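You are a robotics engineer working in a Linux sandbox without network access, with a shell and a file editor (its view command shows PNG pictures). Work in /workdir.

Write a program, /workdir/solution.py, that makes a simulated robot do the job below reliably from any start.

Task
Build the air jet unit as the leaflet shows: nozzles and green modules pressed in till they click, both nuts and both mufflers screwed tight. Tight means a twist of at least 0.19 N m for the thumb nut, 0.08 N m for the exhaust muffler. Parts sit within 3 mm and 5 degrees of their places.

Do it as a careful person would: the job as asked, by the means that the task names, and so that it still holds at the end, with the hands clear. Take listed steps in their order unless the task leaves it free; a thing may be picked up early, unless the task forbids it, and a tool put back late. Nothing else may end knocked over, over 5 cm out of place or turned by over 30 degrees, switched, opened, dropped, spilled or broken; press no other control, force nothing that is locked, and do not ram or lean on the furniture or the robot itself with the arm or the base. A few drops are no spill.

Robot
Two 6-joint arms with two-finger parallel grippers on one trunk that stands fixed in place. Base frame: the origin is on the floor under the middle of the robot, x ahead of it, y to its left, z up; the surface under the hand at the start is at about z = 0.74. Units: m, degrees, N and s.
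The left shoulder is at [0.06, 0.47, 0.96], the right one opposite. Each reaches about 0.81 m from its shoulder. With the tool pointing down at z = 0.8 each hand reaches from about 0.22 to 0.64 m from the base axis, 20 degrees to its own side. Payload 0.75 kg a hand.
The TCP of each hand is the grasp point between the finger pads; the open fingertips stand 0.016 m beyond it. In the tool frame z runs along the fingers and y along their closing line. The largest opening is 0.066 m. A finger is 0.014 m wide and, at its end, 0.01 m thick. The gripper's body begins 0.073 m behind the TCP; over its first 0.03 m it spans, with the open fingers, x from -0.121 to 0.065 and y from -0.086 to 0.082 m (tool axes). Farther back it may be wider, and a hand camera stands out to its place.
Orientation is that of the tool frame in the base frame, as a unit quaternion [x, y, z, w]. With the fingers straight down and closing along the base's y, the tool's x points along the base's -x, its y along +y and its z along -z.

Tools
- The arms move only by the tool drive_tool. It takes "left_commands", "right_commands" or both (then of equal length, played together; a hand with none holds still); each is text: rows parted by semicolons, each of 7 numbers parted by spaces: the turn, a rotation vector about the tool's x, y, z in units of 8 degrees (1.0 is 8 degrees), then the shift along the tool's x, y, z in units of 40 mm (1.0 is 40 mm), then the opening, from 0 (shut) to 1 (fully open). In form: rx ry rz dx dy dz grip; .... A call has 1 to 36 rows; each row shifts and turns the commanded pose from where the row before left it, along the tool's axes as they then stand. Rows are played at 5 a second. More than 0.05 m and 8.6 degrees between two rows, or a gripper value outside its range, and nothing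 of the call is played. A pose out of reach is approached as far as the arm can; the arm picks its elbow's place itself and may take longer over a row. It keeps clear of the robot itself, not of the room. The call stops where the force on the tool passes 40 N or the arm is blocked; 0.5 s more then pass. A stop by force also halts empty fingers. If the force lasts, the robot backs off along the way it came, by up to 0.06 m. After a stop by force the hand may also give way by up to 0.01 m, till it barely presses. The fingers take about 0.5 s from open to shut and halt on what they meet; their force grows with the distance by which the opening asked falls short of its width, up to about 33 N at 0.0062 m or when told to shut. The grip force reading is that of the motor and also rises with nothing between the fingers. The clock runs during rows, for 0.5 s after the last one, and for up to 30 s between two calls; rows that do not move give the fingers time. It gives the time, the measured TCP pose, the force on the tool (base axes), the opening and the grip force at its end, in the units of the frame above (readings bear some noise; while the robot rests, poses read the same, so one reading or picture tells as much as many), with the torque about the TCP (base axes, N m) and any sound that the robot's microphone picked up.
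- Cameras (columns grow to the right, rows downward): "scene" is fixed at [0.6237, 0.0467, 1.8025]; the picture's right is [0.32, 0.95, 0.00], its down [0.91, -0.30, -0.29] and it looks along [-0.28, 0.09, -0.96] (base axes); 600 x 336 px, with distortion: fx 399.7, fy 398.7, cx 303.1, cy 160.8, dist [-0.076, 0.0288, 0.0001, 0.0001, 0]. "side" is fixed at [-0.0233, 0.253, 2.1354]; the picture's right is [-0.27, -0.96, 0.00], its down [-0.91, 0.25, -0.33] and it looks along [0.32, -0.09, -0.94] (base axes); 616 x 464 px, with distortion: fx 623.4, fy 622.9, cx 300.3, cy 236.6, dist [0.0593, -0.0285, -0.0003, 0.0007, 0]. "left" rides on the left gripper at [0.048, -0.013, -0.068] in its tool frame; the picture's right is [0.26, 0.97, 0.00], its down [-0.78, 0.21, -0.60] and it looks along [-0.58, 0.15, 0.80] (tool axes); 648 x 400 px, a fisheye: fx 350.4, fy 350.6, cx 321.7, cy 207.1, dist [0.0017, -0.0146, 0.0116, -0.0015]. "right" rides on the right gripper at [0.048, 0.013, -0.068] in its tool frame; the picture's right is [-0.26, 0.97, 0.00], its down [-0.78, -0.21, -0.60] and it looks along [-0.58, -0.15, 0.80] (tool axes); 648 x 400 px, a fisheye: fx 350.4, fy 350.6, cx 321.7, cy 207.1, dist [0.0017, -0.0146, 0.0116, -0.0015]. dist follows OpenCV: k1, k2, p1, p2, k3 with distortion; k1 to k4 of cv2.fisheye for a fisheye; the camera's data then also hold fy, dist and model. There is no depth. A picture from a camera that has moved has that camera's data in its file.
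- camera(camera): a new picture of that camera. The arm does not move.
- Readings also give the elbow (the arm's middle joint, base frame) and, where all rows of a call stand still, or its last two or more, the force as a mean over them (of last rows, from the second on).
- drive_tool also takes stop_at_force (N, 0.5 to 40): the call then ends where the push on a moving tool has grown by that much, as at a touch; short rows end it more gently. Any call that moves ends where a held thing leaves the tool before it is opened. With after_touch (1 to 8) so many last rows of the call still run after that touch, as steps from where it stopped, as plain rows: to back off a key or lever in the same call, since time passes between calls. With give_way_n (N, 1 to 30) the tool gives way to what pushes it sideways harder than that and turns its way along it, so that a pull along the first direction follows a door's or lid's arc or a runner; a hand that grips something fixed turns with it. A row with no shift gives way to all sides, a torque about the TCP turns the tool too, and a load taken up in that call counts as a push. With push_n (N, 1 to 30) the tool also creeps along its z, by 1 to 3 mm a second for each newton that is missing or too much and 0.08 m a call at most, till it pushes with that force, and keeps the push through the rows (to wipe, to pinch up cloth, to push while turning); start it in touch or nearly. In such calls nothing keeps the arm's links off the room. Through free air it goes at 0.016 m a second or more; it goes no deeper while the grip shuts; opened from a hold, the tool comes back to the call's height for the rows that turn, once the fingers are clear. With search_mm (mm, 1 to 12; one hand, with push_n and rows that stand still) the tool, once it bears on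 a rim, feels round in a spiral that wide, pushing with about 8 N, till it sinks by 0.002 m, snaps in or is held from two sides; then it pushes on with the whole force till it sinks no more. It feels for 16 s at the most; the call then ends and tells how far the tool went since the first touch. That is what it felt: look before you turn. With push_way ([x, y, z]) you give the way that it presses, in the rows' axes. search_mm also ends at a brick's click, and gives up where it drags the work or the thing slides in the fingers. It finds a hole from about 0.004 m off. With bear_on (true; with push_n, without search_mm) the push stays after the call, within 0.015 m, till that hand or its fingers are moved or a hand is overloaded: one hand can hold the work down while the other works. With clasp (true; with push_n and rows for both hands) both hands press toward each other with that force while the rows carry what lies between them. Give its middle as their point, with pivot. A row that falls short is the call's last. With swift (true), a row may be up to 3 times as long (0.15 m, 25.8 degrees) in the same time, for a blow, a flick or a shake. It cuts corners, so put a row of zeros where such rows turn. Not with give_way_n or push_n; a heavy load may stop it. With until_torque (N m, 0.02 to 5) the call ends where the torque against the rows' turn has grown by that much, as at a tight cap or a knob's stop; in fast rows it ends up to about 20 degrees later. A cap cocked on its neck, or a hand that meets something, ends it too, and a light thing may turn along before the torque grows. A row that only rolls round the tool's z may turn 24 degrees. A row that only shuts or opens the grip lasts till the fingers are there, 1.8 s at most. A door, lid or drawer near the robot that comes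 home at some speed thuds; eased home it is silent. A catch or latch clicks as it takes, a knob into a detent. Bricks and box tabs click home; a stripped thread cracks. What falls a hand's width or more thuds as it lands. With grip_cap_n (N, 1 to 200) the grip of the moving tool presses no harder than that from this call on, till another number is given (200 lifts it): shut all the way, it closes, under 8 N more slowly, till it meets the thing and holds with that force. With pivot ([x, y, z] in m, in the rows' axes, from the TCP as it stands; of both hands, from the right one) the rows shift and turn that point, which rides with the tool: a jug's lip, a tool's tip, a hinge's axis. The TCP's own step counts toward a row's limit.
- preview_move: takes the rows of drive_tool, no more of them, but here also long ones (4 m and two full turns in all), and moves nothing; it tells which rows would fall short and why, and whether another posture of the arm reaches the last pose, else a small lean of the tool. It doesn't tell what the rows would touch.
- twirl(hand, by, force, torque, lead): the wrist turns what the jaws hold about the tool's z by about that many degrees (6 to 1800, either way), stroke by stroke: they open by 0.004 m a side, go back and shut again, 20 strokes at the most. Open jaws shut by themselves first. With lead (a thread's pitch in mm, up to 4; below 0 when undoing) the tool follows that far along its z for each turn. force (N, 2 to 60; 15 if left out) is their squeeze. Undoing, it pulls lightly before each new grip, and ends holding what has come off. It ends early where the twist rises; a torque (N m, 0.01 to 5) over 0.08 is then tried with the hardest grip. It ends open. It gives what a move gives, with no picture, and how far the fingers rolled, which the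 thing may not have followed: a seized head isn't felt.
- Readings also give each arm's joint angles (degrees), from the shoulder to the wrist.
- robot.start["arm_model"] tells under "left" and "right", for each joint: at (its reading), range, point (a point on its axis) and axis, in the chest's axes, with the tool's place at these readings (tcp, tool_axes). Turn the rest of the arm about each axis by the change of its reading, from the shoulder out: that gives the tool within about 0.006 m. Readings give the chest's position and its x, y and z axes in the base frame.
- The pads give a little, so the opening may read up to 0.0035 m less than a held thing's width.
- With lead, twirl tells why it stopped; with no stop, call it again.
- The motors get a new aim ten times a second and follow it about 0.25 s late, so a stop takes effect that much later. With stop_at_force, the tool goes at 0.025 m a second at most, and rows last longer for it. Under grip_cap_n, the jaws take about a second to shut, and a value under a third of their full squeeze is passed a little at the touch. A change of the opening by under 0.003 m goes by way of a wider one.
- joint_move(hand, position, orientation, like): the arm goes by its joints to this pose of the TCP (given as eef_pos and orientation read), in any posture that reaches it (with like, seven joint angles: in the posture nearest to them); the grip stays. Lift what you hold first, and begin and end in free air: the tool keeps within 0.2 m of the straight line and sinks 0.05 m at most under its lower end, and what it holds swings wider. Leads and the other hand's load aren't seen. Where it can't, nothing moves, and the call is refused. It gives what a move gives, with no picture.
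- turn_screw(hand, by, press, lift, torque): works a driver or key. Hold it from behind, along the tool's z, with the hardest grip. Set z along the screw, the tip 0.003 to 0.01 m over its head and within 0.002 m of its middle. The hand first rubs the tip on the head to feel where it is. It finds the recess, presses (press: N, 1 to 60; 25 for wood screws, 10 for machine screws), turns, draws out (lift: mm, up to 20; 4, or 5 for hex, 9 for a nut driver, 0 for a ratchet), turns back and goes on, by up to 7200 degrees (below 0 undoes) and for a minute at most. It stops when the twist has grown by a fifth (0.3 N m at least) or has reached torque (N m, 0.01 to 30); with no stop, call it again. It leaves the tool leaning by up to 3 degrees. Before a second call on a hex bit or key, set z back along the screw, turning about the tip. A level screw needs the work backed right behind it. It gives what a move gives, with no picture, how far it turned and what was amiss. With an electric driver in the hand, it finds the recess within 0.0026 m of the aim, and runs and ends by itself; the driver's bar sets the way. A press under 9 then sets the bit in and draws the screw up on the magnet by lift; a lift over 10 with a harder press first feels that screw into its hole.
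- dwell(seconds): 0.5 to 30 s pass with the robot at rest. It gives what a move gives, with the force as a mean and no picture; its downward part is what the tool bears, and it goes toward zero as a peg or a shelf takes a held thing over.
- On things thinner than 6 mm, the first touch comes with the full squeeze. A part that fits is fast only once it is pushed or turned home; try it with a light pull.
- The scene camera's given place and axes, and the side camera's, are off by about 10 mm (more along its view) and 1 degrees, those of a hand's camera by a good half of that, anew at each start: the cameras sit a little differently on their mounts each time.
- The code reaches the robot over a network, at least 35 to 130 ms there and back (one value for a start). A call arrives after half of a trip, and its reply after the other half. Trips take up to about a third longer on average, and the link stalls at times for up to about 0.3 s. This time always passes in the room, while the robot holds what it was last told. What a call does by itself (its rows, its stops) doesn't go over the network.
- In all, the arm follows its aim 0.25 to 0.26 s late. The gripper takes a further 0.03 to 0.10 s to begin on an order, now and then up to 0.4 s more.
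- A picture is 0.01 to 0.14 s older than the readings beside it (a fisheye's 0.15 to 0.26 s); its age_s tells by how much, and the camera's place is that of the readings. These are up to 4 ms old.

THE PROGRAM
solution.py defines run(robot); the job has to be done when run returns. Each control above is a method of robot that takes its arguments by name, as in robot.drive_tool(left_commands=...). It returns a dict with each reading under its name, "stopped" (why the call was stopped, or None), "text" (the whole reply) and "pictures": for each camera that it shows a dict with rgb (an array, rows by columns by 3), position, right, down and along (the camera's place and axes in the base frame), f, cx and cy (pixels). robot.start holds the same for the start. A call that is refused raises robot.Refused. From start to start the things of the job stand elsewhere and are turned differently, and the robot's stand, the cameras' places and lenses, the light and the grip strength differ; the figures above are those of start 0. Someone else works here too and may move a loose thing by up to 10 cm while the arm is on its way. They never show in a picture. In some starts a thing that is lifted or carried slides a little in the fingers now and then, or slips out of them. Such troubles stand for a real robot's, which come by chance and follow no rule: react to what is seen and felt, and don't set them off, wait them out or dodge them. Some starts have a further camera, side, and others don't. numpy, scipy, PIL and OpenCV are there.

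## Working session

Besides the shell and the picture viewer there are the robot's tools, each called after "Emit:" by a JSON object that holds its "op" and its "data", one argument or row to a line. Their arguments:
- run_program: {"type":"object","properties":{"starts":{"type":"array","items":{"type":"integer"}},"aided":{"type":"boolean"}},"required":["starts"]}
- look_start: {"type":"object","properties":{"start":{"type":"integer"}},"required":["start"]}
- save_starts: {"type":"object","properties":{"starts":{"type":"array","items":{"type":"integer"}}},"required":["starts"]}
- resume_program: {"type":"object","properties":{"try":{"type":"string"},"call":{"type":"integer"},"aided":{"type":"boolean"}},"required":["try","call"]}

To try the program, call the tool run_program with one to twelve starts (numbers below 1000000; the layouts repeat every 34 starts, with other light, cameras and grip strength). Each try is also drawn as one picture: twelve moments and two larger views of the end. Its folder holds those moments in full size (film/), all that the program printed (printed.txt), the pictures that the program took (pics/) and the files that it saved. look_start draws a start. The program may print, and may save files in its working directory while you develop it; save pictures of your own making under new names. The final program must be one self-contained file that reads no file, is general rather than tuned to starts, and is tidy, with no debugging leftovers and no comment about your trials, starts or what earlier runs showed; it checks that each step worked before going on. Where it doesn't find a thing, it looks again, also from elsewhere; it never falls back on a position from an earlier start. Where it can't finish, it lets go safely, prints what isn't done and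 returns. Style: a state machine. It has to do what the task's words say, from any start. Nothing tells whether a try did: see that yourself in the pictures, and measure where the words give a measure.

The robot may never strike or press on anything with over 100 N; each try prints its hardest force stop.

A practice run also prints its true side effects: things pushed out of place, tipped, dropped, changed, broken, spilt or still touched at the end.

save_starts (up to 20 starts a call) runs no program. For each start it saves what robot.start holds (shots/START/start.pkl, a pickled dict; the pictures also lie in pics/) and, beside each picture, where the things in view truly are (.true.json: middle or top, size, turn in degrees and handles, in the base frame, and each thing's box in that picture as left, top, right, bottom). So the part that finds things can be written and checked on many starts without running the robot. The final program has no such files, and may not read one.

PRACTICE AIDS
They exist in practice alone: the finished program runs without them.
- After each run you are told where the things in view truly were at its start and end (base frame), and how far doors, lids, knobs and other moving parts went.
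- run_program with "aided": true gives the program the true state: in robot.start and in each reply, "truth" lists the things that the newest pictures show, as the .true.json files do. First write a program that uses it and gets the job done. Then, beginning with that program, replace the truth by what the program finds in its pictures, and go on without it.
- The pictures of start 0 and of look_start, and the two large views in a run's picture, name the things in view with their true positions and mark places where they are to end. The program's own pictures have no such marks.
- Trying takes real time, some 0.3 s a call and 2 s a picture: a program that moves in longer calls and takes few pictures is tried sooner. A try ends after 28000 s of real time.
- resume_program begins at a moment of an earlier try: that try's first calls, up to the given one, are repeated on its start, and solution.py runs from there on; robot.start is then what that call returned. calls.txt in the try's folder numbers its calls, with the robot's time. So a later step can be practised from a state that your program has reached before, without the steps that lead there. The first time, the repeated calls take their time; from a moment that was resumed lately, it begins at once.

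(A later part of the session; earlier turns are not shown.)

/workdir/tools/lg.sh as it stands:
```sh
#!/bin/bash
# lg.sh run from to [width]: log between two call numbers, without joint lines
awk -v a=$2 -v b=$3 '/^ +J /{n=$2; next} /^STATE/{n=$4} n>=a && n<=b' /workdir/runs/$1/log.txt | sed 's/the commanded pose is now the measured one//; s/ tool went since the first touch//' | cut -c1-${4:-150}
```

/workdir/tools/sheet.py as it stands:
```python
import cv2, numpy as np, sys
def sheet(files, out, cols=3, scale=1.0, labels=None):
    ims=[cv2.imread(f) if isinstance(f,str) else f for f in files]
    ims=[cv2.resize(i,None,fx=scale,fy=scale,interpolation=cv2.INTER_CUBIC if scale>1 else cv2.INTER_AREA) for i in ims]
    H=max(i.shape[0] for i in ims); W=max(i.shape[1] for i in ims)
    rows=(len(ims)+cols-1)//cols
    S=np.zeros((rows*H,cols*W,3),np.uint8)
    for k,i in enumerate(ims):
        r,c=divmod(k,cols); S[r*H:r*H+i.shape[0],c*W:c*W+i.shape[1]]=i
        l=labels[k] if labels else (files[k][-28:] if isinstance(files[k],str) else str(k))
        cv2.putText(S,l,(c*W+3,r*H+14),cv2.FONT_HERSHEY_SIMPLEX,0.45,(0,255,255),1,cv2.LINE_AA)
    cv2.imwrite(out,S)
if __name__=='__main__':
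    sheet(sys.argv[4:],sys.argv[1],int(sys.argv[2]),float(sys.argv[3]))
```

Emit:
{"op": "run_program", "data": {
  "starts": [150,155,157,162,200,201,203,188,199,170,171,202]
}}

```text
start 150: the program ran to its end; ended at 2076 s after 1165 calls; force stops 0; side effects: none; picture: runs/030_start150/film.png
truly, at the start (base frame, m): valve manifold middle [0.333, 0.158, 0.773], turned -105.0 degrees; solenoid valve middle [0.502, 0.229, 0.756], turned -93.0 degrees; solenoid valve middle [0.36, 0.449, 0.756], turned -101.0 degrees; solenoid valve middle [0.454, 0.445, 0.756], turned 178.0 degrees; solenoid valve middle [0.385, 0.516, 0.756], turned -53.0 degrees; clamp bar middle [0.569, 0.292, 0.745], turned -94.0 degrees; driver module middle [0.328, -0.056, 0.764], turned -88.0 degrees; air nozzle middle [0.383, -0.053, 0.763], turned -178.0 degrees; driver module middle [0.33, -0.102, 0.764], turned -88.0 degrees; air nozzle middle [0.384, -0.099, 0.763], turned -178.0 degrees; driver module middle [0.331, -0.148, 0.764], turned -88.0 degrees; air nozzle middle [0.386, -0.145, 0.763], turned -178.0 degrees; driver module middle [0.333, -0.194, 0.764], turned -88.0 degrees; air nozzle middle [0.388, -0.191, 0.763], turned -178.0 degrees; thumb nut middle [0.483, 0.074, 0.748], turned 21.0 degrees; exhaust muffler middle [0.433, -0.074, 0.765], turned -178.0 degrees
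truly, at the end (base frame, m): valve manifold middle [0.333, 0.158, 0.773], turned -105.0 degrees; solenoid valve middle [0.331, 0.137, 0.777], turned -104.0 degrees; solenoid valve middle [0.353, 0.218, 0.777], turned -106.0 degrees; solenoid valve middle [0.321, 0.096, 0.777], turned -106.0 degrees; solenoid valve middle [0.342, 0.177, 0.777], turned -106.0 degrees; clamp bar middle [0.348, 0.154, 0.79], turned 75.0 degrees; driver module middle [0.296, 0.233, 0.78], turned -105.0 degrees; air nozzle middle [0.407, 0.204, 0.782], turned 165.0 degrees; driver module middle [0.285, 0.192, 0.78], turned 75.0 degrees; air nozzle middle [0.396, 0.163, 0.783], turned 135.0 degrees; driver module middle [0.275, 0.151, 0.78], turned -105.0 degrees; air nozzle middle [0.385, 0.122, 0.783], turned 136.0 degrees; driver module middle [0.264, 0.111, 0.78], turned 75.0 degrees; air nozzle middle [0.375, 0.082, 0.783], turned 88.0 degrees; thumb nut middle [0.375, 0.255, 0.803], turned 41.0 degrees; exhaust muffler middle [0.317, 0.282, 0.781], turned -119.0 degrees
SETBACK call 106 click the nozzle did not go into its seat
SETBACK call 451 sink_bar the bar did not go onto its studs
SETBACK call 742 click the module did not go into its seat
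END calls 1165 t 2076.3 pics 205 left 0

start 155: the program ran to its end; ended at 1758 s after 1015 calls; force stops 0; side effects: none; picture: runs/030_start155/film.png
truly, at the start (base frame, m): valve manifold middle [0.404, 0.169, 0.773], turned -65.0 degrees; solenoid valve middle [0.338, 0.406, 0.756], turned -52.0 degrees; solenoid valve middle [0.339, 0.514, 0.756], turned -88.0 degrees; solenoid valve middle [0.506, 0.503, 0.756], turned -50.0 degrees; solenoid valve middle [0.53, 0.417, 0.756], turned 68.0 degrees; clamp bar middle [0.58, 0.218, 0.745], turned 86.0 degrees; driver module middle [0.351, -0.057, 0.764], turned -97.0 degrees; air nozzle middle [0.405, -0.064, 0.763], turned 173.0 degrees; driver module middle [0.345, -0.102, 0.764], turned -97.0 degrees; air nozzle middle [0.4, -0.109, 0.763], turned 173.0 degrees; driver module middle [0.339, -0.148, 0.764], turned -97.0 degrees; air nozzle middle [0.394, -0.155, 0.763], turned 173.0 degrees; driver module middle [0.333, -0.193, 0.764], turned -97.0 degrees; air nozzle middle [0.388, -0.2, 0.763], turned 173.0 degrees; thumb nut middle [0.636, -0.09, 0.748], turned -156.0 degrees; exhaust muffler middle [0.452, -0.093, 0.765], turned 173.0 degrees
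truly, at the end (base frame, m): valve manifold middle [0.404, 0.169, 0.773], turned -65.0 degrees; solenoid valve middle [0.399, 0.189, 0.777], turned -65.0 degrees; solenoid valve middle [0.381, 0.228, 0.777], turned -66.0 degrees; solenoid valve middle [0.416, 0.151, 0.777], turned -66.0 degrees; solenoid valve middle [0.434, 0.113, 0.777], turned -65.0 degrees; clamp bar middle [0.419, 0.175, 0.79], turned 115.0 degrees; driver module middle [0.328, 0.203, 0.78], turned -65.0 degrees; air nozzle middle [0.432, 0.251, 0.783], turned 114.0 degrees; driver module middle [0.345, 0.165, 0.78], turned -65.0 degrees; air nozzle middle [0.45, 0.213, 0.783], turned 112.0 degrees; driver module middle [0.363, 0.127, 0.78], turned -65.0 degrees; air nozzle middle [0.467, 0.175, 0.783], turned 102.0 degrees; driver module middle [0.38, 0.088, 0.78], turned -65.0 degrees; air nozzle middle [0.485, 0.136, 0.782], turned 159.0 degrees; thumb nut middle [0.462, 0.08, 0.803], turned -147.0 degrees; exhaust muffler middle [0.313, 0.254, 0.781], turned -159.0 degrees
SETBACK call 436 sink the nut did not go into its seat
END calls 1015 t 1757.9 pics 193 left 0

start 157: the program ran to its end; ended at 1165 s after 486 calls; force stops 0; side effects: none; picture: runs/030_start157/film.png
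truly, at the start (base frame, m): valve manifold middle [0.398, 0.196, 0.773], turned -95.0 degrees; solenoid valve middle [0.398, 0.409, 0.756], turned -62.0 degrees; solenoid valve middle [0.502, 0.535, 0.756], turned -132.0 degrees; solenoid valve middle [0.596, 0.297, 0.756], turned 114.0 degrees; solenoid valve middle [0.599, 0.42, 0.756], turned -36.0 degrees; clamp bar middle [0.569, 0.122, 0.745], turned -113.0 degrees; driver module middle [0.346, 0.007, 0.764], turned -94.0 degrees; air nozzle middle [0.401, 0.003, 0.763], turned 176.0 degrees; driver module middle [0.343, -0.039, 0.764], turned -94.0 degrees; air nozzle middle [0.398, -0.043, 0.763], turned 176.0 degrees; driver module middle [0.34, -0.085, 0.764], turned -94.0 degrees; air nozzle middle [0.395, -0.089, 0.763], turned 176.0 degrees; driver module middle [0.336, -0.131, 0.764], turned -94.0 degrees; air nozzle middle [0.391, -0.135, 0.763], turned 176.0 degrees; thumb nut middle [0.44, -0.222, 0.748], turned -18.0 degrees; exhaust muffler middle [0.449, -0.024, 0.765], turned 176.0 degrees
truly, at the end (base frame, m): valve manifold middle [0.398, 0.196, 0.773], turned -95.0 degrees; solenoid valve middle [0.407, 0.259, 0.777], turned -95.0 degrees; solenoid valve middle [0.404, 0.217, 0.777], turned -96.0 degrees; solenoid valve middle [0.396, 0.133, 0.777], turned -96.0 degrees; solenoid valve middle [0.4, 0.175, 0.777], turned -95.0 degrees; clamp bar middle [0.487, 0.137, 0.745], turned -100.0 degrees; driver module middle [0.559, 0.445, 0.758], turned -90.0 degrees; air nozzle middle [0.463, 0.254, 0.783], turned -80.0 degrees; driver module middle [0.498, 0.566, 0.758], turned -75.0 degrees; air nozzle middle [0.459, 0.212, 0.782], turned -59.0 degrees; driver module middle [0.339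, -0.086, 0.764], turned -95.0 degrees; air nozzle middle [0.456, 0.17, 0.782], turned 25.0 degrees; driver module middle [0.335, -0.132, 0.764], turned -95.0 degrees; air nozzle middle [0.452, 0.128, 0.783], turned 99.0 degrees; thumb nut middle [0.44, -0.222, 0.748], turned -18.0 degrees; exhaust muffler middle [0.396, 0.544, 0.759], turned -120.0 degrees
SETBACK call 352 haul the bar is not where it was
SETBACK call 480 make_room no hand can take a bar
SETBACK call 481 make_room no hand can take a bar
SETBACK call 482 make_room no hand can take a bar
SETBACK call 483 make_room no hand can take a bar
Stopped, since no hand can take a bar. Not done: fit bar, fit nut, fit nut, run down nut, tighten nut, tighten nut, tighten nut, fit module, fit module, fit module, fit module, fit muffler, fit muffler, tighten muffler, tighten muffler.
END calls 486 t 1164.9 pics 102 left 15

start 162: the program ran to its end; ended at 1750 s after 1033 calls; force stops 0; side effects: none; picture: runs/030_start162/film.png
truly, at the start (base frame, m): valve manifold middle [0.436, 0.151, 0.773], turned -104.0 degrees; solenoid valve middle [0.446, 0.364, 0.756], turned 43.0 degrees; solenoid valve middle [0.407, 0.459, 0.756], turned 121.0 degrees; solenoid valve middle [0.525, 0.492, 0.756], turned -64.0 degrees; solenoid valve middle [0.55, 0.388, 0.756], turned 20.0 degrees; clamp bar middle [0.624, 0.374, 0.745], turned -82.0 degrees; driver module middle [0.398, -0.058, 0.764], turned -126.0 degrees; air nozzle middle [0.443, -0.09, 0.763], turned 144.0 degrees; driver module middle [0.371, -0.095, 0.764], turned -126.0 degrees; air nozzle middle [0.416, -0.127, 0.763], turned 144.0 degrees; driver module middle [0.344, -0.133, 0.764], turned -126.0 degrees; air nozzle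 middle [0.389, -0.165, 0.763], turned 144.0 degrees; driver module middle [0.318, -0.17, 0.764], turned -126.0 degrees; air nozzle middle [0.362, -0.202, 0.763], turned 144.0 degrees; thumb nut middle [0.608, -0.107, 0.748], turned 21.0 degrees; exhaust muffler middle [0.47, -0.138, 0.765], turned 144.0 degrees
truly, at the end (base frame, m): valve manifold middle [0.435, 0.152, 0.773], turned -104.0 degrees; solenoid valve middle [0.444, 0.171, 0.777], turned -104.0 degrees; solenoid valve middle [0.454, 0.212, 0.777], turned -104.0 degrees; solenoid valve middle [0.434, 0.13, 0.777], turned -104.0 degrees; solenoid valve middle [0.424, 0.089, 0.777], turned -103.0 degrees; clamp bar middle [0.451, 0.148, 0.79], turned -104.0 degrees; driver module middle [0.397, 0.226, 0.78], turned -104.0 degrees; air nozzle middle [0.509, 0.199, 0.782], turned -128.0 degrees; driver module middle [0.387, 0.185, 0.78], turned -104.0 degrees; air nozzle middle [0.499, 0.158, 0.783], turned -118.0 degrees; driver module middle [0.377, 0.144, 0.78], turned -104.0 degrees; air nozzle middle [0.489, 0.117, 0.782], turned -119.0 degrees; driver module middle [0.367, 0.103, 0.78], turned -104.0 degrees; air nozzle middle [0.479, 0.076, 0.783], turned 151.0 degrees; thumb nut middle [0.426, 0.046, 0.803], turned 50.0 degrees; exhaust muffler middle [0.417, 0.276, 0.781], turned -164.0 degrees
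END calls 1033 t 1749.5 pics 190 left 0

start 200: the program ran to its end; ended at 1639 s after 903 calls; force stops 0; side effects: none; picture: runs/030_start200/film.png
truly, at the start (base frame, m): valve manifold middle [0.385, 0.138, 0.773], turned 90.0 degrees; solenoid valve middle [0.464, 0.391, 0.756], turned -103.0 degrees; solenoid valve middle [0.462, 0.323, 0.756], turned -93.0 degrees; solenoid valve middle [0.362, 0.531, 0.756], turned 90.0 degrees; solenoid valve middle [0.343, 0.342, 0.756], turned 89.0 degrees; clamp bar middle [0.531, 0.299, 0.745], turned -87.0 degrees; driver module middle [0.253, -0.062, 0.764], turned -82.0 degrees; air nozzle middle [0.307, -0.055, 0.763], turned -172.0 degrees; driver module middle [0.259, -0.108, 0.764], turned -82.0 degrees; air nozzle middle [0.314, -0.1, 0.763], turned -172.0 degrees; driver module middle [0.266, -0.154, 0.764], turned -82.0 degrees; air nozzle middle [0.32, -0.146, 0.763], turned -172.0 degrees; driver module middle [0.272, -0.199, 0.764], turned -82.0 degrees; air nozzle middle [0.326, -0.191, 0.763], turned -172.0 degrees; thumb nut middle [0.527, 0.014, 0.748], turned 45.0 degrees; exhaust muffler middle [0.36, -0.071, 0.765], turned -172.0 degrees
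truly, at the end (base frame, m): valve manifold middle [0.383, 0.137, 0.773], turned 90.0 degrees; solenoid valve middle [0.379, 0.2, 0.777], turned 90.0 degrees; solenoid valve middle [0.379, 0.158, 0.777], turned 90.0 degrees; solenoid valve middle [0.379, 0.116, 0.777], turned 90.0 degrees; solenoid valve middle [0.38, 0.074, 0.777], turned 90.0 degrees; clamp bar middle [0.367, 0.137, 0.79], turned -90.0 degrees; driver module middle [0.439, 0.075, 0.78], turned 90.0 degrees; air nozzle middle [0.323, 0.074, 0.782], turned -89.0 degrees; driver module middle [0.438, 0.117, 0.78], turned -89.0 degrees; air nozzle middle [0.323, 0.116, 0.782], turned 149.0 degrees; driver module middle [0.438, 0.159, 0.78], turned -90.0 degrees; air nozzle middle [0.323, 0.158, 0.783], turned 45.0 degrees; driver module middle [0.438, 0.201, 0.78], turned -89.0 degrees; air nozzle middle [0.322, 0.2, 0.782], turned 91.0 degrees; thumb nut middle [0.368, 0.032, 0.803], turned 85.0 degrees; exhaust muffler middle [0.431, 0.022, 0.781], turned -164.0 degrees
SETBACK call 222 approach the valve is not where it was
END calls 903 t 1639.1 pics 177 left 0

start 201: the program ran to its end; ended at 1505 s after 792 calls; force stops 0; side effects: none; picture: runs/030_start201/film.png
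truly, at the start (base frame, m): valve manifold middle [0.351, 0.303, 0.773], turned 84.0 degrees; solenoid valve middle [0.466, 0.509, 0.756], turned -175.0 degrees; solenoid valve middle [0.485, 0.618, 0.756], turned 50.0 degrees; solenoid valve middle [0.296, 0.512, 0.756], turned -60.0 degrees; solenoid valve middle [0.52, 0.266, 0.756], turned 177.0 degrees; clamp bar middle [0.469, 0.32, 0.745], turned -88.0 degrees; driver module middle [0.275, 0.007, 0.764], turned -77.0 degrees; air nozzle middle [0.329, 0.019, 0.763], turned -167.0 degrees; driver module middle [0.285, -0.038, 0.764], turned -77.0 degrees; air nozzle middle [0.339, -0.026, 0.763], turned -167.0 degrees; driver module middle [0.295, -0.083, 0.764], turned -77.0 degrees; air nozzle middle [0.349, -0.071, 0.763], turned -167.0 degrees; driver module middle [0.305, -0.127, 0.764], turned -77.0 degrees; air nozzle middle [0.359, -0.115, 0.763], turned -167.0 degrees; thumb nut middle [0.471, 0.085, 0.748], turned -179.0 degrees; exhaust muffler middle [0.382, 0.008, 0.765], turned -167.0 degrees
truly, at the end (base frame, m): valve manifold middle [0.351, 0.303, 0.773], turned 84.0 degrees; solenoid valve middle [0.345, 0.283, 0.777], turned 85.0 degrees; solenoid valve middle [0.349, 0.324, 0.777], turned 84.0 degrees; solenoid valve middle [0.34, 0.241, 0.777], turned 84.0 degrees; solenoid valve middle [0.353, 0.366, 0.777], turned 84.0 degrees; clamp bar middle [0.335, 0.305, 0.79], turned -96.0 degrees; driver module middle [0.399, 0.235, 0.78], turned -96.0 degrees; air nozzle middle [0.285, 0.247, 0.783], turned -80.0 degrees; driver module middle [0.404, 0.277, 0.78], turned -96.0 degrees; air nozzle middle [0.289, 0.288, 0.782], turned 160.0 degrees; driver module middle [0.408, 0.318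, 0.78], turned -96.0 degrees; air nozzle middle [0.293, 0.33, 0.782], turned 147.0 degrees; driver module middle [0.412, 0.36, 0.78], turned -96.0 degrees; air nozzle middle [0.297, 0.372, 0.782], turned -171.0 degrees; thumb nut middle [0.324, 0.2, 0.803], turned 172.0 degrees; exhaust muffler middle [0.386, 0.183, 0.781], turned -141.0 degrees
END calls 792 t 1505.0 pics 158 left 0

start 203: the program ran to its end; ended at 1659 s after 914 calls; force stops 0; side effects: none; picture: runs/030_start203/film.png
truly, at the start (base frame, m): valve manifold middle [0.435, 0.185, 0.773], turned -92.0 degrees; solenoid valve middle [0.585, 0.287, 0.756], turned -96.0 degrees; solenoid valve middle [0.589, 0.403, 0.756], turned -111.0 degrees; solenoid valve middle [0.483, 0.47, 0.756], turned 32.0 degrees; solenoid valve middle [0.365, 0.384, 0.756], turned 69.0 degrees; clamp bar middle [0.571, 0.039, 0.745], turned 81.0 degrees; driver module middle [0.327, -0.018, 0.764], turned -83.0 degrees; air nozzle middle [0.381, -0.012, 0.763], turned -173.0 degrees; driver module middle [0.332, -0.064, 0.764], turned -83.0 degrees; air nozzle middle [0.387, -0.058, 0.763], turned -173.0 degrees; driver module middle [0.337, -0.11, 0.764], turned -83.0 degrees; air nozzle middle [0.392, -0.103, 0.763], turned -173.0 degrees; driver module middle [0.343, -0.155, 0.764], turned -83.0 degrees; air nozzle middle [0.397, -0.149, 0.763], turned -173.0 degrees; thumb nut middle [0.595, 0.347, 0.748], turned -73.0 degrees; exhaust muffler middle [0.434, -0.029, 0.765], turned -173.0 degrees
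truly, at the end (base frame, m): valve manifold middle [0.434, 0.185, 0.773], turned -92.0 degrees; solenoid valve middle [0.438, 0.164, 0.777], turned -93.0 degrees; solenoid valve middle [0.436, 0.122, 0.777], turned -92.0 degrees; solenoid valve middle [0.44, 0.206, 0.777], turned -92.0 degrees; solenoid valve middle [0.441, 0.248, 0.777], turned -93.0 degrees; clamp bar middle [0.451, 0.184, 0.79], turned 88.0 degrees; driver module middle [0.382, 0.25, 0.78], turned -92.0 degrees; air nozzle middle [0.497, 0.246, 0.783], turned 134.0 degrees; driver module middle [0.381, 0.208, 0.78], turned -92.0 degrees; air nozzle middle [0.495, 0.204, 0.783], turned 133.0 degrees; driver module middle [0.379, 0.166, 0.78], turned -92.0 degrees; air nozzle middle [0.494, 0.162, 0.783], turned 102.0 degrees; driver module middle [0.378, 0.124, 0.78], turned 88.0 degrees; air nozzle middle [0.492, 0.12, 0.783], turned 149.0 degrees; thumb nut middle [0.447, 0.08, 0.803], turned -118.0 degrees; exhaust muffler middle [0.392, 0.303, 0.781], turned 177.0 degrees
END calls 914 t 1659.1 pics 178 left 0

start 188: the program ran to its end; ended at 1806 s after 1002 calls; force stops 0; side effects: none; picture: runs/030_start188/film.png
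truly, at the start (base frame, m): valve manifold middle [0.408, 0.15, 0.773], turned -89.0 degrees; solenoid valve middle [0.542, 0.329, 0.756], turned -23.0 degrees; solenoid valve middle [0.497, 0.473, 0.756], turned -124.0 degrees; solenoid valve middle [0.545, 0.11, 0.756], turned 85.0 degrees; solenoid valve middle [0.647, 0.296, 0.756], turned 141.0 degrees; clamp bar middle [0.634, 0.134, 0.745], turned 73.0 degrees; driver module middle [0.407, -0.027, 0.764], turned -91.0 degrees; air nozzle middle [0.462, -0.028, 0.763], turned 179.0 degrees; driver module middle [0.406, -0.073, 0.764], turned -91.0 degrees; air nozzle middle [0.461, -0.074, 0.763], turned 179.0 degrees; driver module middle [0.406, -0.119, 0.764], turned -91.0 degrees; air nozzle middle [0.461, -0.12, 0.763], turned 179.0 degrees; driver module middle [0.405, -0.165, 0.764], turned -91.0 degrees; air nozzle middle [0.46, -0.166, 0.763], turned 179.0 degrees; thumb nut middle [0.573, -0.024, 0.748], turned -1.0 degrees; exhaust muffler middle [0.511, -0.051, 0.765], turned 179.0 degrees
truly, at the end (base frame, m): valve manifold middle [0.408, 0.149, 0.773], turned -89.0 degrees; solenoid valve middle [0.412, 0.171, 0.777], turned -91.0 degrees; solenoid valve middle [0.412, 0.212, 0.777], turned -89.0 degrees; solenoid valve middle [0.413, 0.128, 0.777], turned -89.0 degrees; solenoid valve middle [0.413, 0.086, 0.777], turned -89.0 degrees; clamp bar middle [0.425, 0.149, 0.79], turned 91.0 degrees; driver module middle [0.353, 0.212, 0.78], turned -89.0 degrees; air nozzle middle [0.467, 0.213, 0.783], turned -179.0 degrees; driver module middle [0.353, 0.17, 0.78], turned 91.0 degrees; air nozzle middle [0.468, 0.171, 0.783], turned 15.0 degrees; driver module middle [0.354, 0.128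, 0.78], turned 91.0 degrees; air nozzle middle [0.469, 0.129, 0.782], turned 31.0 degrees; driver module middle [0.355, 0.086, 0.78], turned 91.0 degrees; air nozzle middle [0.469, 0.087, 0.783], turned 72.0 degrees; thumb nut middle [0.426, 0.045, 0.803], turned -7.0 degrees; exhaust muffler middle [0.36, 0.265, 0.781], turned -134.0 degrees
SETBACK call 401 haul the bar is not where it was
END calls 1002 t 1805.8 pics 188 left 0

start 199: the program ran to its end; ended at 3078 s after 1586 calls; force stops 0; side effects: none; picture: runs/030_start199/film.png
truly, at the start (base frame, m): valve manifold middle [0.465, 0.146, 0.773], turned -82.0 degrees; solenoid valve middle [0.366, 0.394, 0.756], turned -151.0 degrees; solenoid valve middle [0.508, 0.391, 0.756], turned -62.0 degrees; solenoid valve middle [0.447, 0.511, 0.756], turned -75.0 degrees; solenoid valve middle [0.693, 0.318, 0.756], turned 18.0 degrees; clamp bar middle [0.585, 0.172, 0.745], turned -89.0 degrees; driver module middle [0.49, -0.049, 0.764], turned -122.0 degrees; air nozzle middle [0.536, -0.078, 0.763], turned 148.0 degrees; driver module middle [0.465, -0.088, 0.764], turned -122.0 degrees; air nozzle middle [0.512, -0.117, 0.763], turned 148.0 degrees; driver module middle [0.44, -0.127, 0.764], turned -122.0 degrees; air nozzle middle [0.487, -0.156, 0.763], turned 148.0 degrees; driver module middle [0.416, -0.166, 0.764], turned -122.0 degrees; air nozzle middle [0.462, -0.195, 0.763], turned 148.0 degrees; thumb nut middle [0.64, 0.062, 0.748], turned -95.0 degrees; exhaust muffler middle [0.566, -0.124, 0.765], turned 148.0 degrees
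truly, at the end (base frame, m): valve manifold middle [0.461, 0.147, 0.773], turned -83.0 degrees; solenoid valve middle [0.458, 0.21, 0.777], turned -83.0 degrees; solenoid valve middle [0.463, 0.168, 0.777], turned -83.0 degrees; solenoid valve middle [0.468, 0.127, 0.777], turned -82.0 degrees; solenoid valve middle [0.473, 0.085, 0.777], turned -83.0 degrees; clamp bar middle [0.477, 0.149, 0.79], turned -83.0 degrees; driver module middle [0.399, 0.202, 0.78], turned -83.0 degrees; air nozzle middle [0.513, 0.217, 0.782], turned -99.0 degrees; driver module middle [0.405, 0.161, 0.78], turned -82.0 degrees; air nozzle middle [0.518, 0.175, 0.783], turned 81.0 degrees; driver module middle [0.41, 0.119, 0.78], turned -83.0 degrees; air nozzle middle [0.523, 0.134, 0.783], turned 67.0 degrees; driver module middle [0.415, 0.077, 0.78], turned -83.0 degrees; air nozzle middle [0.529, 0.092, 0.783], turned -173.0 degrees; thumb nut middle [0.491, 0.045, 0.803], turned -175.0 degrees; exhaust muffler middle [0.4, 0.256, 0.781], turned -173.0 degrees
SETBACK call 56 calibrate the pictures of the manifold and the tray disagree
SETBACK call 109 calibrate the pictures of the manifold and the tray disagree
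SETBACK call 162 calibrate the pictures of the manifold and the tray disagree
SETBACK call 215 calibrate the pictures of the manifold and the tray disagree
SETBACK call 268 calibrate the pictures of the manifold and the tray disagree
SETBACK call 321 calibrate the pictures of the manifold and the tray disagree
SETBACK call 1251 approach the module is not where it was
END calls 1586 t 3078.2 pics 291 left 0

start 170: the program ran to its end; ended at 1911 s after 996 calls; force stops 0; side effects: none; picture: runs/030_start170/film.png
truly, at the start (base frame, m): valve manifold middle [0.369, 0.171, 0.773], turned 68.0 degrees; solenoid valve middle [0.432, 0.552, 0.756], turned 164.0 degrees; solenoid valve middle [0.358, 0.386, 0.756], turned 155.0 degrees; solenoid valve middle [0.551, 0.079, 0.756], turned -119.0 degrees; solenoid valve middle [0.452, 0.396, 0.756], turned 72.0 degrees; clamp bar middle [0.559, 0.261, 0.745], turned 87.0 degrees; driver module middle [0.354, -0.036, 0.764], turned -109.0 degrees; air nozzle middle [0.406, -0.054, 0.763], turned 161.0 degrees; driver module middle [0.339, -0.08, 0.764], turned -109.0 degrees; air nozzle middle [0.392, -0.097, 0.763], turned 161.0 degrees; driver module middle [0.325, -0.123, 0.764], turned -109.0 degrees; air nozzle middle [0.377, -0.141, 0.763], turned 161.0 degrees; driver module middle [0.31, -0.167, 0.764], turned -109.0 degrees; air nozzle middle [0.362, -0.185, 0.763], turned 161.0 degrees; thumb nut middle [0.529, -0.017, 0.748], turned -170.0 degrees; exhaust muffler middle [0.446, -0.092, 0.765], turned 161.0 degrees
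truly, at the end (base frame, m): valve manifold middle [0.367, 0.171, 0.773], turned 67.0 degrees; solenoid valve middle [0.372, 0.192, 0.777], turned 67.0 degrees; solenoid valve middle [0.339, 0.115, 0.777], turned 67.0 degrees; solenoid valve middle [0.388, 0.231, 0.777], turned 69.0 degrees; solenoid valve middle [0.356, 0.153, 0.777], turned 67.0 degrees; clamp bar middle [0.352, 0.178, 0.79], turned 67.0 degrees; driver module middle [0.394, 0.092, 0.78], turned -113.0 degrees; air nozzle middle [0.288, 0.136, 0.782], turned 82.0 degrees; driver module middle [0.411, 0.131, 0.78], turned -113.0 degrees; air nozzle middle [0.304, 0.175, 0.782], turned 82.0 degrees; driver module middle [0.427, 0.169, 0.78], turned -112.0 degrees; air nozzle middle [0.32, 0.214, 0.783], turned 80.0 degrees; driver module middle [0.443, 0.208, 0.78], turned -113.0 degrees; air nozzle middle [0.336, 0.253, 0.782], turned 149.0 degrees; thumb nut middle [0.312, 0.081, 0.803], turned -137.0 degrees; exhaust muffler middle [0.366, 0.046, 0.781], turned 172.0 degrees
SETBACK call 295 lift the valve has left the fingers
SETBACK call 467 align the nut has left the fingers
END calls 996 t 1910.6 pics 199 left 0

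start 171: the program ran to its end; ended at 1926 s after 1108 calls; force stops 0; side effects: none; picture: runs/030_start171/film.png
truly, at the start (base frame, m): valve manifold middle [0.378, 0.212, 0.773], turned -100.0 degrees; solenoid valve middle [0.337, 0.42, 0.756], turned -152.0 degrees; solenoid valve middle [0.411, 0.419, 0.756], turned 96.0 degrees; solenoid valve middle [0.434, 0.526, 0.756], turned -43.0 degrees; solenoid valve middle [0.513, 0.453, 0.756], turned -161.0 degrees; clamp bar middle [0.543, 0.275, 0.745], turned 96.0 degrees; driver module middle [0.457, -0.038, 0.764], turned -97.0 degrees; air nozzle middle [0.512, -0.044, 0.763], turned 173.0 degrees; driver module middle [0.452, -0.083, 0.764], turned -97.0 degrees; air nozzle middle [0.506, -0.09, 0.763], turned 173.0 degrees; driver module middle [0.446, -0.129, 0.764], turned -97.0 degrees; air nozzle middle [0.501, -0.135, 0.763], turned 173.0 degrees; driver module middle [0.441, -0.175, 0.764], turned -97.0 degrees; air nozzle middle [0.495, -0.181, 0.763], turned 173.0 degrees; thumb nut middle [0.576, 0.051, 0.748], turned 90.0 degrees; exhaust muffler middle [0.559, -0.073, 0.765], turned 173.0 degrees
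truly, at the end (base frame, m): valve manifold middle [0.376, 0.211, 0.773], turned -99.0 degrees; solenoid valve middle [0.389, 0.273, 0.777], turned -99.0 degrees; solenoid valve middle [0.383, 0.231, 0.777], turned -99.0 degrees; solenoid valve middle [0.377, 0.19, 0.777], turned -98.0 degrees; solenoid valve middle [0.371, 0.149, 0.777], turned -100.0 degrees; clamp bar middle [0.392, 0.209, 0.79], turned 82.0 degrees; driver module middle [0.331, 0.282, 0.78], turned -99.0 degrees; air nozzle middle [0.444, 0.265, 0.783], turned -99.0 degrees; driver module middle [0.325, 0.24, 0.78], turned -99.0 degrees; air nozzle middle [0.438, 0.223, 0.783], turned -99.0 degrees; driver module middle [0.319, 0.199, 0.78], turned -99.0 degrees; air nozzle middle [0.432, 0.182, 0.782], turned 81.0 degrees; driver module middle [0.312, 0.157, 0.78], turned -99.0 degrees; air nozzle middle [0.425, 0.14, 0.783], turned 157.0 degrees; thumb nut middle [0.376, 0.105, 0.803], turned 41.0 degrees; exhaust muffler middle [0.346, 0.333, 0.781], turned -129.0 degrees
SETBACK call 846 approach the module is not where it was
END calls 1108 t 1926.1 pics 208 left 0

start 202: the program ran to its end; ended at 1890 s after 778 calls; force stops 0; side effects: none; picture: runs/030_start202/film.png
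truly, at the start (base frame, m): valve manifold middle [0.457, 0.185, 0.773], turned -99.0 degrees; solenoid valve middle [0.617, 0.303, 0.756], turned -55.0 degrees; solenoid valve middle [0.552, 0.49, 0.756], turned 98.0 degrees; solenoid valve middle [0.536, 0.378, 0.756], turned -76.0 degrees; solenoid valve middle [0.385, 0.456, 0.756], turned 45.0 degrees; clamp bar middle [0.628, 0.099, 0.745], turned -91.0 degrees; driver module middle [0.388, -0.014, 0.764], turned -96.0 degrees; air nozzle middle [0.443, -0.02, 0.763], turned 174.0 degrees; driver module middle [0.383, -0.06, 0.764], turned -96.0 degrees; air nozzle middle [0.438, -0.066, 0.763], turned 174.0 degrees; driver module middle [0.378, -0.106, 0.764], turned -96.0 degrees; air nozzle middle [0.433, -0.112, 0.763], turned 174.0 degrees; driver module middle [0.373, -0.151, 0.764], turned -96.0 degrees; air nozzle middle [0.428, -0.157, 0.763], turned 174.0 degrees; thumb nut middle [0.613, -0.076, 0.748], turned 48.0 degrees; exhaust muffler middle [0.49, -0.048, 0.765], turned 174.0 degrees
truly, at the end (base frame, m): valve manifold middle [0.457, 0.185, 0.773], turned -99.0 degrees; solenoid valve middle [0.617, 0.303, 0.756], turned -55.0 degrees; solenoid valve middle [0.552, 0.49, 0.756], turned 98.0 degrees; solenoid valve middle [0.536, 0.378, 0.756], turned -76.0 degrees; solenoid valve middle [0.385, 0.456, 0.756], turned 45.0 degrees; clamp bar middle [0.628, 0.099, 0.745], turned -91.0 degrees; driver module middle [0.388, -0.015, 0.764], turned -97.0 degrees; air nozzle middle [0.526, 0.238, 0.783], turned -84.0 degrees; driver module middle [0.383, -0.061, 0.764], turned -97.0 degrees; air nozzle middle [0.117, 0.161, 0.053], turned 97.0 degrees; driver module middle [0.377, -0.107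, 0.764], turned -97.0 degrees; air nozzle middle [0.519, 0.197, 0.783], turned -128.0 degrees; driver module middle [0.371, -0.152, 0.764], turned -97.0 degrees; air nozzle middle [0.513, 0.155, 0.782], turned 82.0 degrees; thumb nut middle [0.613, -0.076, 0.748], turned 48.0 degrees; exhaust muffler middle [0.49, -0.051, 0.765], turned 173.0 degrees
SETBACK call 200 approach the nozzle is not where it was
SETBACK call 248 approach the nozzle is not where it was
SETBACK call 278 approach the tray is not where it was
SETBACK call 286 grip the fingers did not get the nozzle
SETBACK call 337 set_down the nozzle did not stay where it was put
SETBACK call 448 retrieve the nozzle was not found
SETBACK call 610 retrieve the nozzle was not found
SETBACK call 775 retrieve the nozzle was not found
Stopped, since the nozzle was not found. Not done: fit nozzle, fit valve, fit valve, fit valve, fit valve, fit bar, fit nut, fit nut, run down nut, tighten nut, tighten nut, tighten nut, fit module, fit module, fit module, fit module, fit muffler, fit muffler, tighten muffler, tighten muffler.
END calls 778 t 1890.0 pics 216 left 20
```

```bash
cd /workdir; tools/lg.sh 030_start202 150 345 150 | grep -v "slid$\|   lower\|settled" | awk '!/fallen/ || ++c%4==1' | tail -110
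```

```text
   load nozzle 0.87 47 [ 0.54  0.22 -0.65] [ 0.1  -0.98 -0.01] 
STATE carry call 257 t 559.3 fit nozzle
   drop 0.02 [509.01 137.92 764.  ] True
STATE align call 257 t 559.3 fit nozzle
   pic 67 call 260 left
   obs manifold 0.99 301 [-0.26  0.48 -1.03] [ 0.1  -0.01 -0.09]
   load nozzle 0.91 50 [ 0.63  0.23 -0.69] [ 0.05 -0.78 -0.02] 
   pic 68 call 264 left
   obs manifold 1.0 290 [ 0.25 -0.09 -0.04] [-0.07 -0.15 -0.03]
   load nozzle 0.82 45 [ 0.54  0.24 -0.68] [ 0.07 -0.79  0.  ] 
   aligned [ 0.39  0.81  0.28  0.22 -0.36  0.1 ]
STATE sink call 264 t 568.6 fit nozzle
STATE click call 268 t 574.5 fit nozzle
      [269] ['heard: snap']
   STOP left [-1.9  1.1  0.6] the left: [0.0, 0.0, -0.0056] | heard: snap | stopped in row 3 (left hand): it sank and bears again, or is held from two
   pressed 20 -1.1
STATE release call 270 t 579.6 fit nozzle
STATE review call 272 t 582.7 fit nozzle
   pic 69 call 273 left
   obs manifold 0.92 333 [ 0.08  0.44 -0.43] [ 0.07 -0.08 -0.01]
   part nozzle 1.0 46 [-0.03 -0.1   0.23] [0.09 0.19 0.02]
STATE choose call 273 t 582.7 fit nozzle
   pick 1.02 right tilt 0.0 across 14 [ 415.64 -171.37  774.  ]
STATE approach call 273 t 582.7 fit nozzle
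   pic 70 call 278 right
   obs tray 0.03 27 [ 0.01 -1.46 -0.41] [-0.07  0.08 -0.03]
   obs tray 0.25 173 [ 6.88 -3.57  1.05] [ 0.29 -0.21 -0.68]
SETBACK call 278 approach the tray is not where it was
STATE recover call 278 t 595.9 fit nozzle
STATE search call 279 t 599.5 fit nozzle
   pic 71 call 281 right
   sighted tray 0.55 0.43 -0.06 355.0
   sighted tray 0.47 0.41 -0.15 350.0
   obs tray 0.75 210 [ 1.58 -2.2   1.43] [ 0.18 -0.14 -0.51]
   obs tray 0.84 226 [-0.5   0.3   1.95] [ 0.2  -0.21 -2.69]
   obs tray 0.78 162 [5.18 0.99 1.26] [ 0.11 -0.18  2.34]
   obs tray 0.84 165 [1.22 5.55 1.13] [ 0.2  -0.14 -2.58]
   obs tray 0.84 226 [-0.5   0.3   1.95] [ 0.2  -0.21 -2.69]
found tray [430.88 -60.7 ] -7.69
STATE choose call 281 t 602.5 fit nozzle
   pick 1.02 right tilt 0.0 across 14 [ 421.65 -129.08  774.  ]
STATE approach call 281 t 602.5 fit nozzle
   pic 72 call 283 right
   obs tray 0.75 218 [ 0.76  0.25 -0.73] [ 0.2   0.05 -0.11]
   part nozzle 0.0 0 [0. 0. 0.] [0. 0. 0.]
STATE grip call 283 t 614.7 fit nozzle
   shut 0.0 25.5 [-0.5 -1.9  0.4]
SETBACK call 286 grip the fingers did not get the nozzle
STATE recover call 286 t 619.5 fit nozzle
STATE retrieve call 288 t 623.7 fit nozzle
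   pic 73 call 290 right
   obs tray 0.93 219 [ 3.24 -0.02  2.14] [ 0.16 -0.21 -0.08]
   pic 74 call 293 right
   obs tray 0.95 351 [2.5  3.4  1.28] [ 0.19 -0.32 -0.14]
   fallen 0.04 0.13 5 0.0 0 0.03 [ 425.69 -125.84  744.05] 3.51
   fallen 3.85 0.84 43 0.79 37 0.8 [449.22 -16.58 754.67] 82.64
   fallen 2.27 0.71 30 0.73 32 0.75 [449.52 -15.89 753.66] 76.3
   pic 75 call 296 right
   obs tray 0.91 190 [-9.17 -1.21 -0.07] [-0.04  0.12  0.26]
   pic 76 call 299 right
   obs tray 0.9 297 [-2.2   2.39 -0.47] [-0.01 -0.01  0.21]
   fallen 4.02 0.89 31 0.94 33 0.84 [428.59 -38.79 784.05] 178.88
   fallen 2.06 0.68 23 0.18 9 0.59 [436.75 -32.54 750.45] 32.79
   fallen 0.85 0.49 17 0.14 7 0.43 [436.29 -29.83 748.89] 31.95
STATE choose call 299 t 648.2 fit nozzle
   pick 4.82 right tilt 130.0 across 14 [435.06 -47.69 772.64]
STATE approach call 299 t 648.2 fit nozzle
   pic 77 call 302 right
   obs tray 0.82 264 [-2.93 -3.69  0.69] [-0.59  0.77  1.11]
   part nozzle 0.56 30 [ 1.23  1.29 -0.03] [ 0.16  0.02 -0.39]
STATE grip call 302 t 669.9 fit nozzle
   shut 12.8 33.4 [-3.3 -1.8  1.3]
STATE lift call 304 t 673.6 fit nozzle
   pic 78 call 306 right
   load nozzle 0.89 33 [-1.31  0.11  0.63] [-0.19  0.7  -0.01] 
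STATE carry call 306 t 675.8 fit nozzle
   drop 3.72 [ 416.91 -229.76  747.06] False
STATE set_down call 306 t 675.8 fit nozzle
   pic 79 call 309 right
   load nozzle 0.92 34 [-1.42  0.22  0.52] [-0.66  0.32 -0.36] 
   pic 80 call 317 right
   obs nozzle 0.68 52 [-0.9   2.17 -0.32] [ 0.    0.04 -1.29]
STATE choose call 317 t 702.8 fit nozzle
   pick 2.19 right tilt 50.0 across 14 [ 397.83 -214.54  758.06]
STATE approach call 317 t 702.8 fit nozzle
   pic 81 call 320 right
   obs nozzle 0.55 48 [-0.06  5.49  0.78] [ 0.35 -0.26 -0.01]
STATE grip call 320 t 715.2 fit nozzle
   shut 13.0 32.2 [-0.9 -1.5  2.4]
STATE lift call 325 t 722.0 fit nozzle
   pic 82 call 327 right
   load nozzle 0.46 28 [-0.24 -0.22  1.95] [ 0.18 -0.45  0.17] 
STATE carry call 327 t 724.2 fit nozzle
   drop 1.74 [340. 160. 740.] False
STATE set_down call 327 t 724.2 fit nozzle
   pic 83 call 330 right
   load nozzle 0.51 31 [-0.07 -0.14  1.82] [-0.03 -0.4   0.29] 
   pic 84 call 337 right
   obs nozzle 0.49 48 [-2.48  3.16 -0.62] [0.1  0.08 0.03]
   obs nozzle 0.52 48 [-1.57  3.63 -1.04] [-0.04  0.06  1.63]
SETBACK call 337 set_down the nozzle did not stay where it was put
STATE recover call 337 t 748.5 fit nozzle
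STATE retrieve call 338 t 751.5 fit nozzle
   pic 85 call 343 left
   obs manifold 0.9 354 [1.74 2.57 1.73] [-0.13 -0.16 -0.16]
   pic 86 call 346 left
   obs manifold 0.98 436 [-0.99 -0.69  0.71] [-0.1  -0.05  0.17]
   fallen 2.53 0.77 20 0.24 8 0.87 [375.67 103.85 744.18] 77.4
   fallen 1.71 0.7 14 0.81 17 0.46 [349.5  128.59 775.56] 134.96
found fallen nozzle [355.79 126.3  779.05] 180.0
```

```bash
cd /workdir; grep "^mount\|^offsets\|^found" runs/030_start202/log.txt | head -8 | cut -c1-170; grep -n "obs tray" runs/030_start202/log.txt | head -34 | cut -c1-80 | awk '{printf "%s %s | ", $4, $5} END{print ""}'; tools/lg.sh 030_start202 195 250 130 | grep "STATE\|pic\|tray\|part\|SETB\|fallen" | head -60
```

```text
found manifold [454.9  175.95] -100.45
found tray [ 442.05 -102.38] -9.98
mount left 0.95 [ 2.14 -7.36 -0.44  0.26  0.23 -0.38]
mount right 0.94 [ 2.51 -2.68  9.83 -0.61  0.38  0.01]
offsets [-0.93  0.21 -0.2  -2.83 -0.91 -1.61] [ 1.99  0.96 -2.06  3.99 -1.75  1.68] [449.27 169.05] [ 421.41 -103.76] 1
offsets [-0.71  0.44 -0.62 -2.81 -0.71 -1.9 ] [ 1.9   1.6  -3.25  3.93 -1.1   1.09] [451.22 169.81] [ 424.26 -102.88] 1
found valve [616.54 285.74] -55.13
found valve [388.99 446.61] 43.86
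0.99 394 | 0.99 409 | 0.69 260 | 0.75 299 | 0.99 409 | 0.97 384 | 0.79 240 | 0.9 266 | 0.71 274 | 0.73 125 | 0.79 298 | 0.98 381 | 0.8 221 | 0.89 279 | 0.7 255 | 0.76 140 | 0.79 295 | 0.97 365 | 0.79 205 | 0.74 213 | 0.03 27 | 0.25 173 | 0.75 210 | 0.84 226 | 0.78 162 | 0.84 165 | 0.84 226 | 0.75 218 | 0.93 219 | 0.95 351 | 0.91 190 | 0.9 297 | 0.82 264 | 
STATE choose call 195 t 449.7 fit nozzle
   pick 0.02 left tilt 0.0 across 14 [318.42  40.12 770.  ]
STATE approach call 195 t 449.7 fit nozzle
   pic 52 call 200 left
SETBACK call 200 approach the nozzle is not where it was
STATE recover call 200 t 460.2 fit nozzle
STATE search call 201 t 463.0 fit nozzle
   pic 53 call 203 left
STATE choose call 203 t 465.7 fit nozzle
   pick 0.02 left tilt 0.0 across 14 [326.56   1.19 770.  ]
STATE approach call 203 t 465.7 fit nozzle
   pic 54 call 205 left
STATE grip call 205 t 469.5 fit nozzle
STATE lift call 207 t 473.2 fit nozzle
   pic 55 call 209 left
STATE carry call 209 t 475.5 fit nozzle
STATE align call 209 t 475.5 fit nozzle
   pic 56 call 212 left
   pic 57 call 216 left
STATE sink call 216 t 485.2 fit nozzle
STATE click call 219 t 489.7 fit nozzle
STATE release call 221 t 493.7 fit nozzle
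STATE review call 223 t 497.0 fit nozzle
   pic 58 call 224 left
   part nozzle 1.0 54 [ 0.01 -0.04 -0.49] [ 0.15 -0.93 -0.  ]
STATE choose call 224 t 497.0 fit nozzle
   pick 1.05 right tilt 6.0 across 14 [ 420.89 -126.14  774.64]
STATE approach call 224 t 497.0 fit nozzle
   pic 59 call 229 right
   obs tray 0.74 213 [ 5.26 -0.65  0.17] [ 0.17 -0.07 -0.46]
   part nozzle 1.0 72 [ 0.09  0.   -0.02] [-0.01  0.08 -0.13]
STATE grip call 229 t 511.8 fit nozzle
STATE lift call 232 t 516.5 fit nozzle
   pic 60 call 234 right
STATE carry call 234 t 518.8 fit nozzle
STATE set_down call 234 t 518.8 fit nozzle
   pic 61 call 237 right
   pic 62 call 243 right
STATE choose call 243 t 533.4 fit nozzle
   pick 0.02 left tilt 0.0 across 14 [318.58  41.   770.  ]
STATE approach call 243 t 533.4 fit nozzle
   pic 63 call 248 left
SETBACK call 248 approach the nozzle is not where it was
STATE recover call 248 t 543.8 fit nozzle
STATE search call 249 t 546.8 fit nozzle
   pic 64 call 251 left
```

```bash
cd /workdir; R=runs/030_start202; python3 tools/sheet.py /tmp/s.png 3 0.66 $R/o070_p.jpg $R/o071_p.jpg $R/o072_p.jpg $R/o076_p.jpg $R/o077_p.jpg $R/o080_p.jpg $R/o082_p.jpg $R/o084_p.jpg $R/o086_p.jpg
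```

```text
(no output)
```

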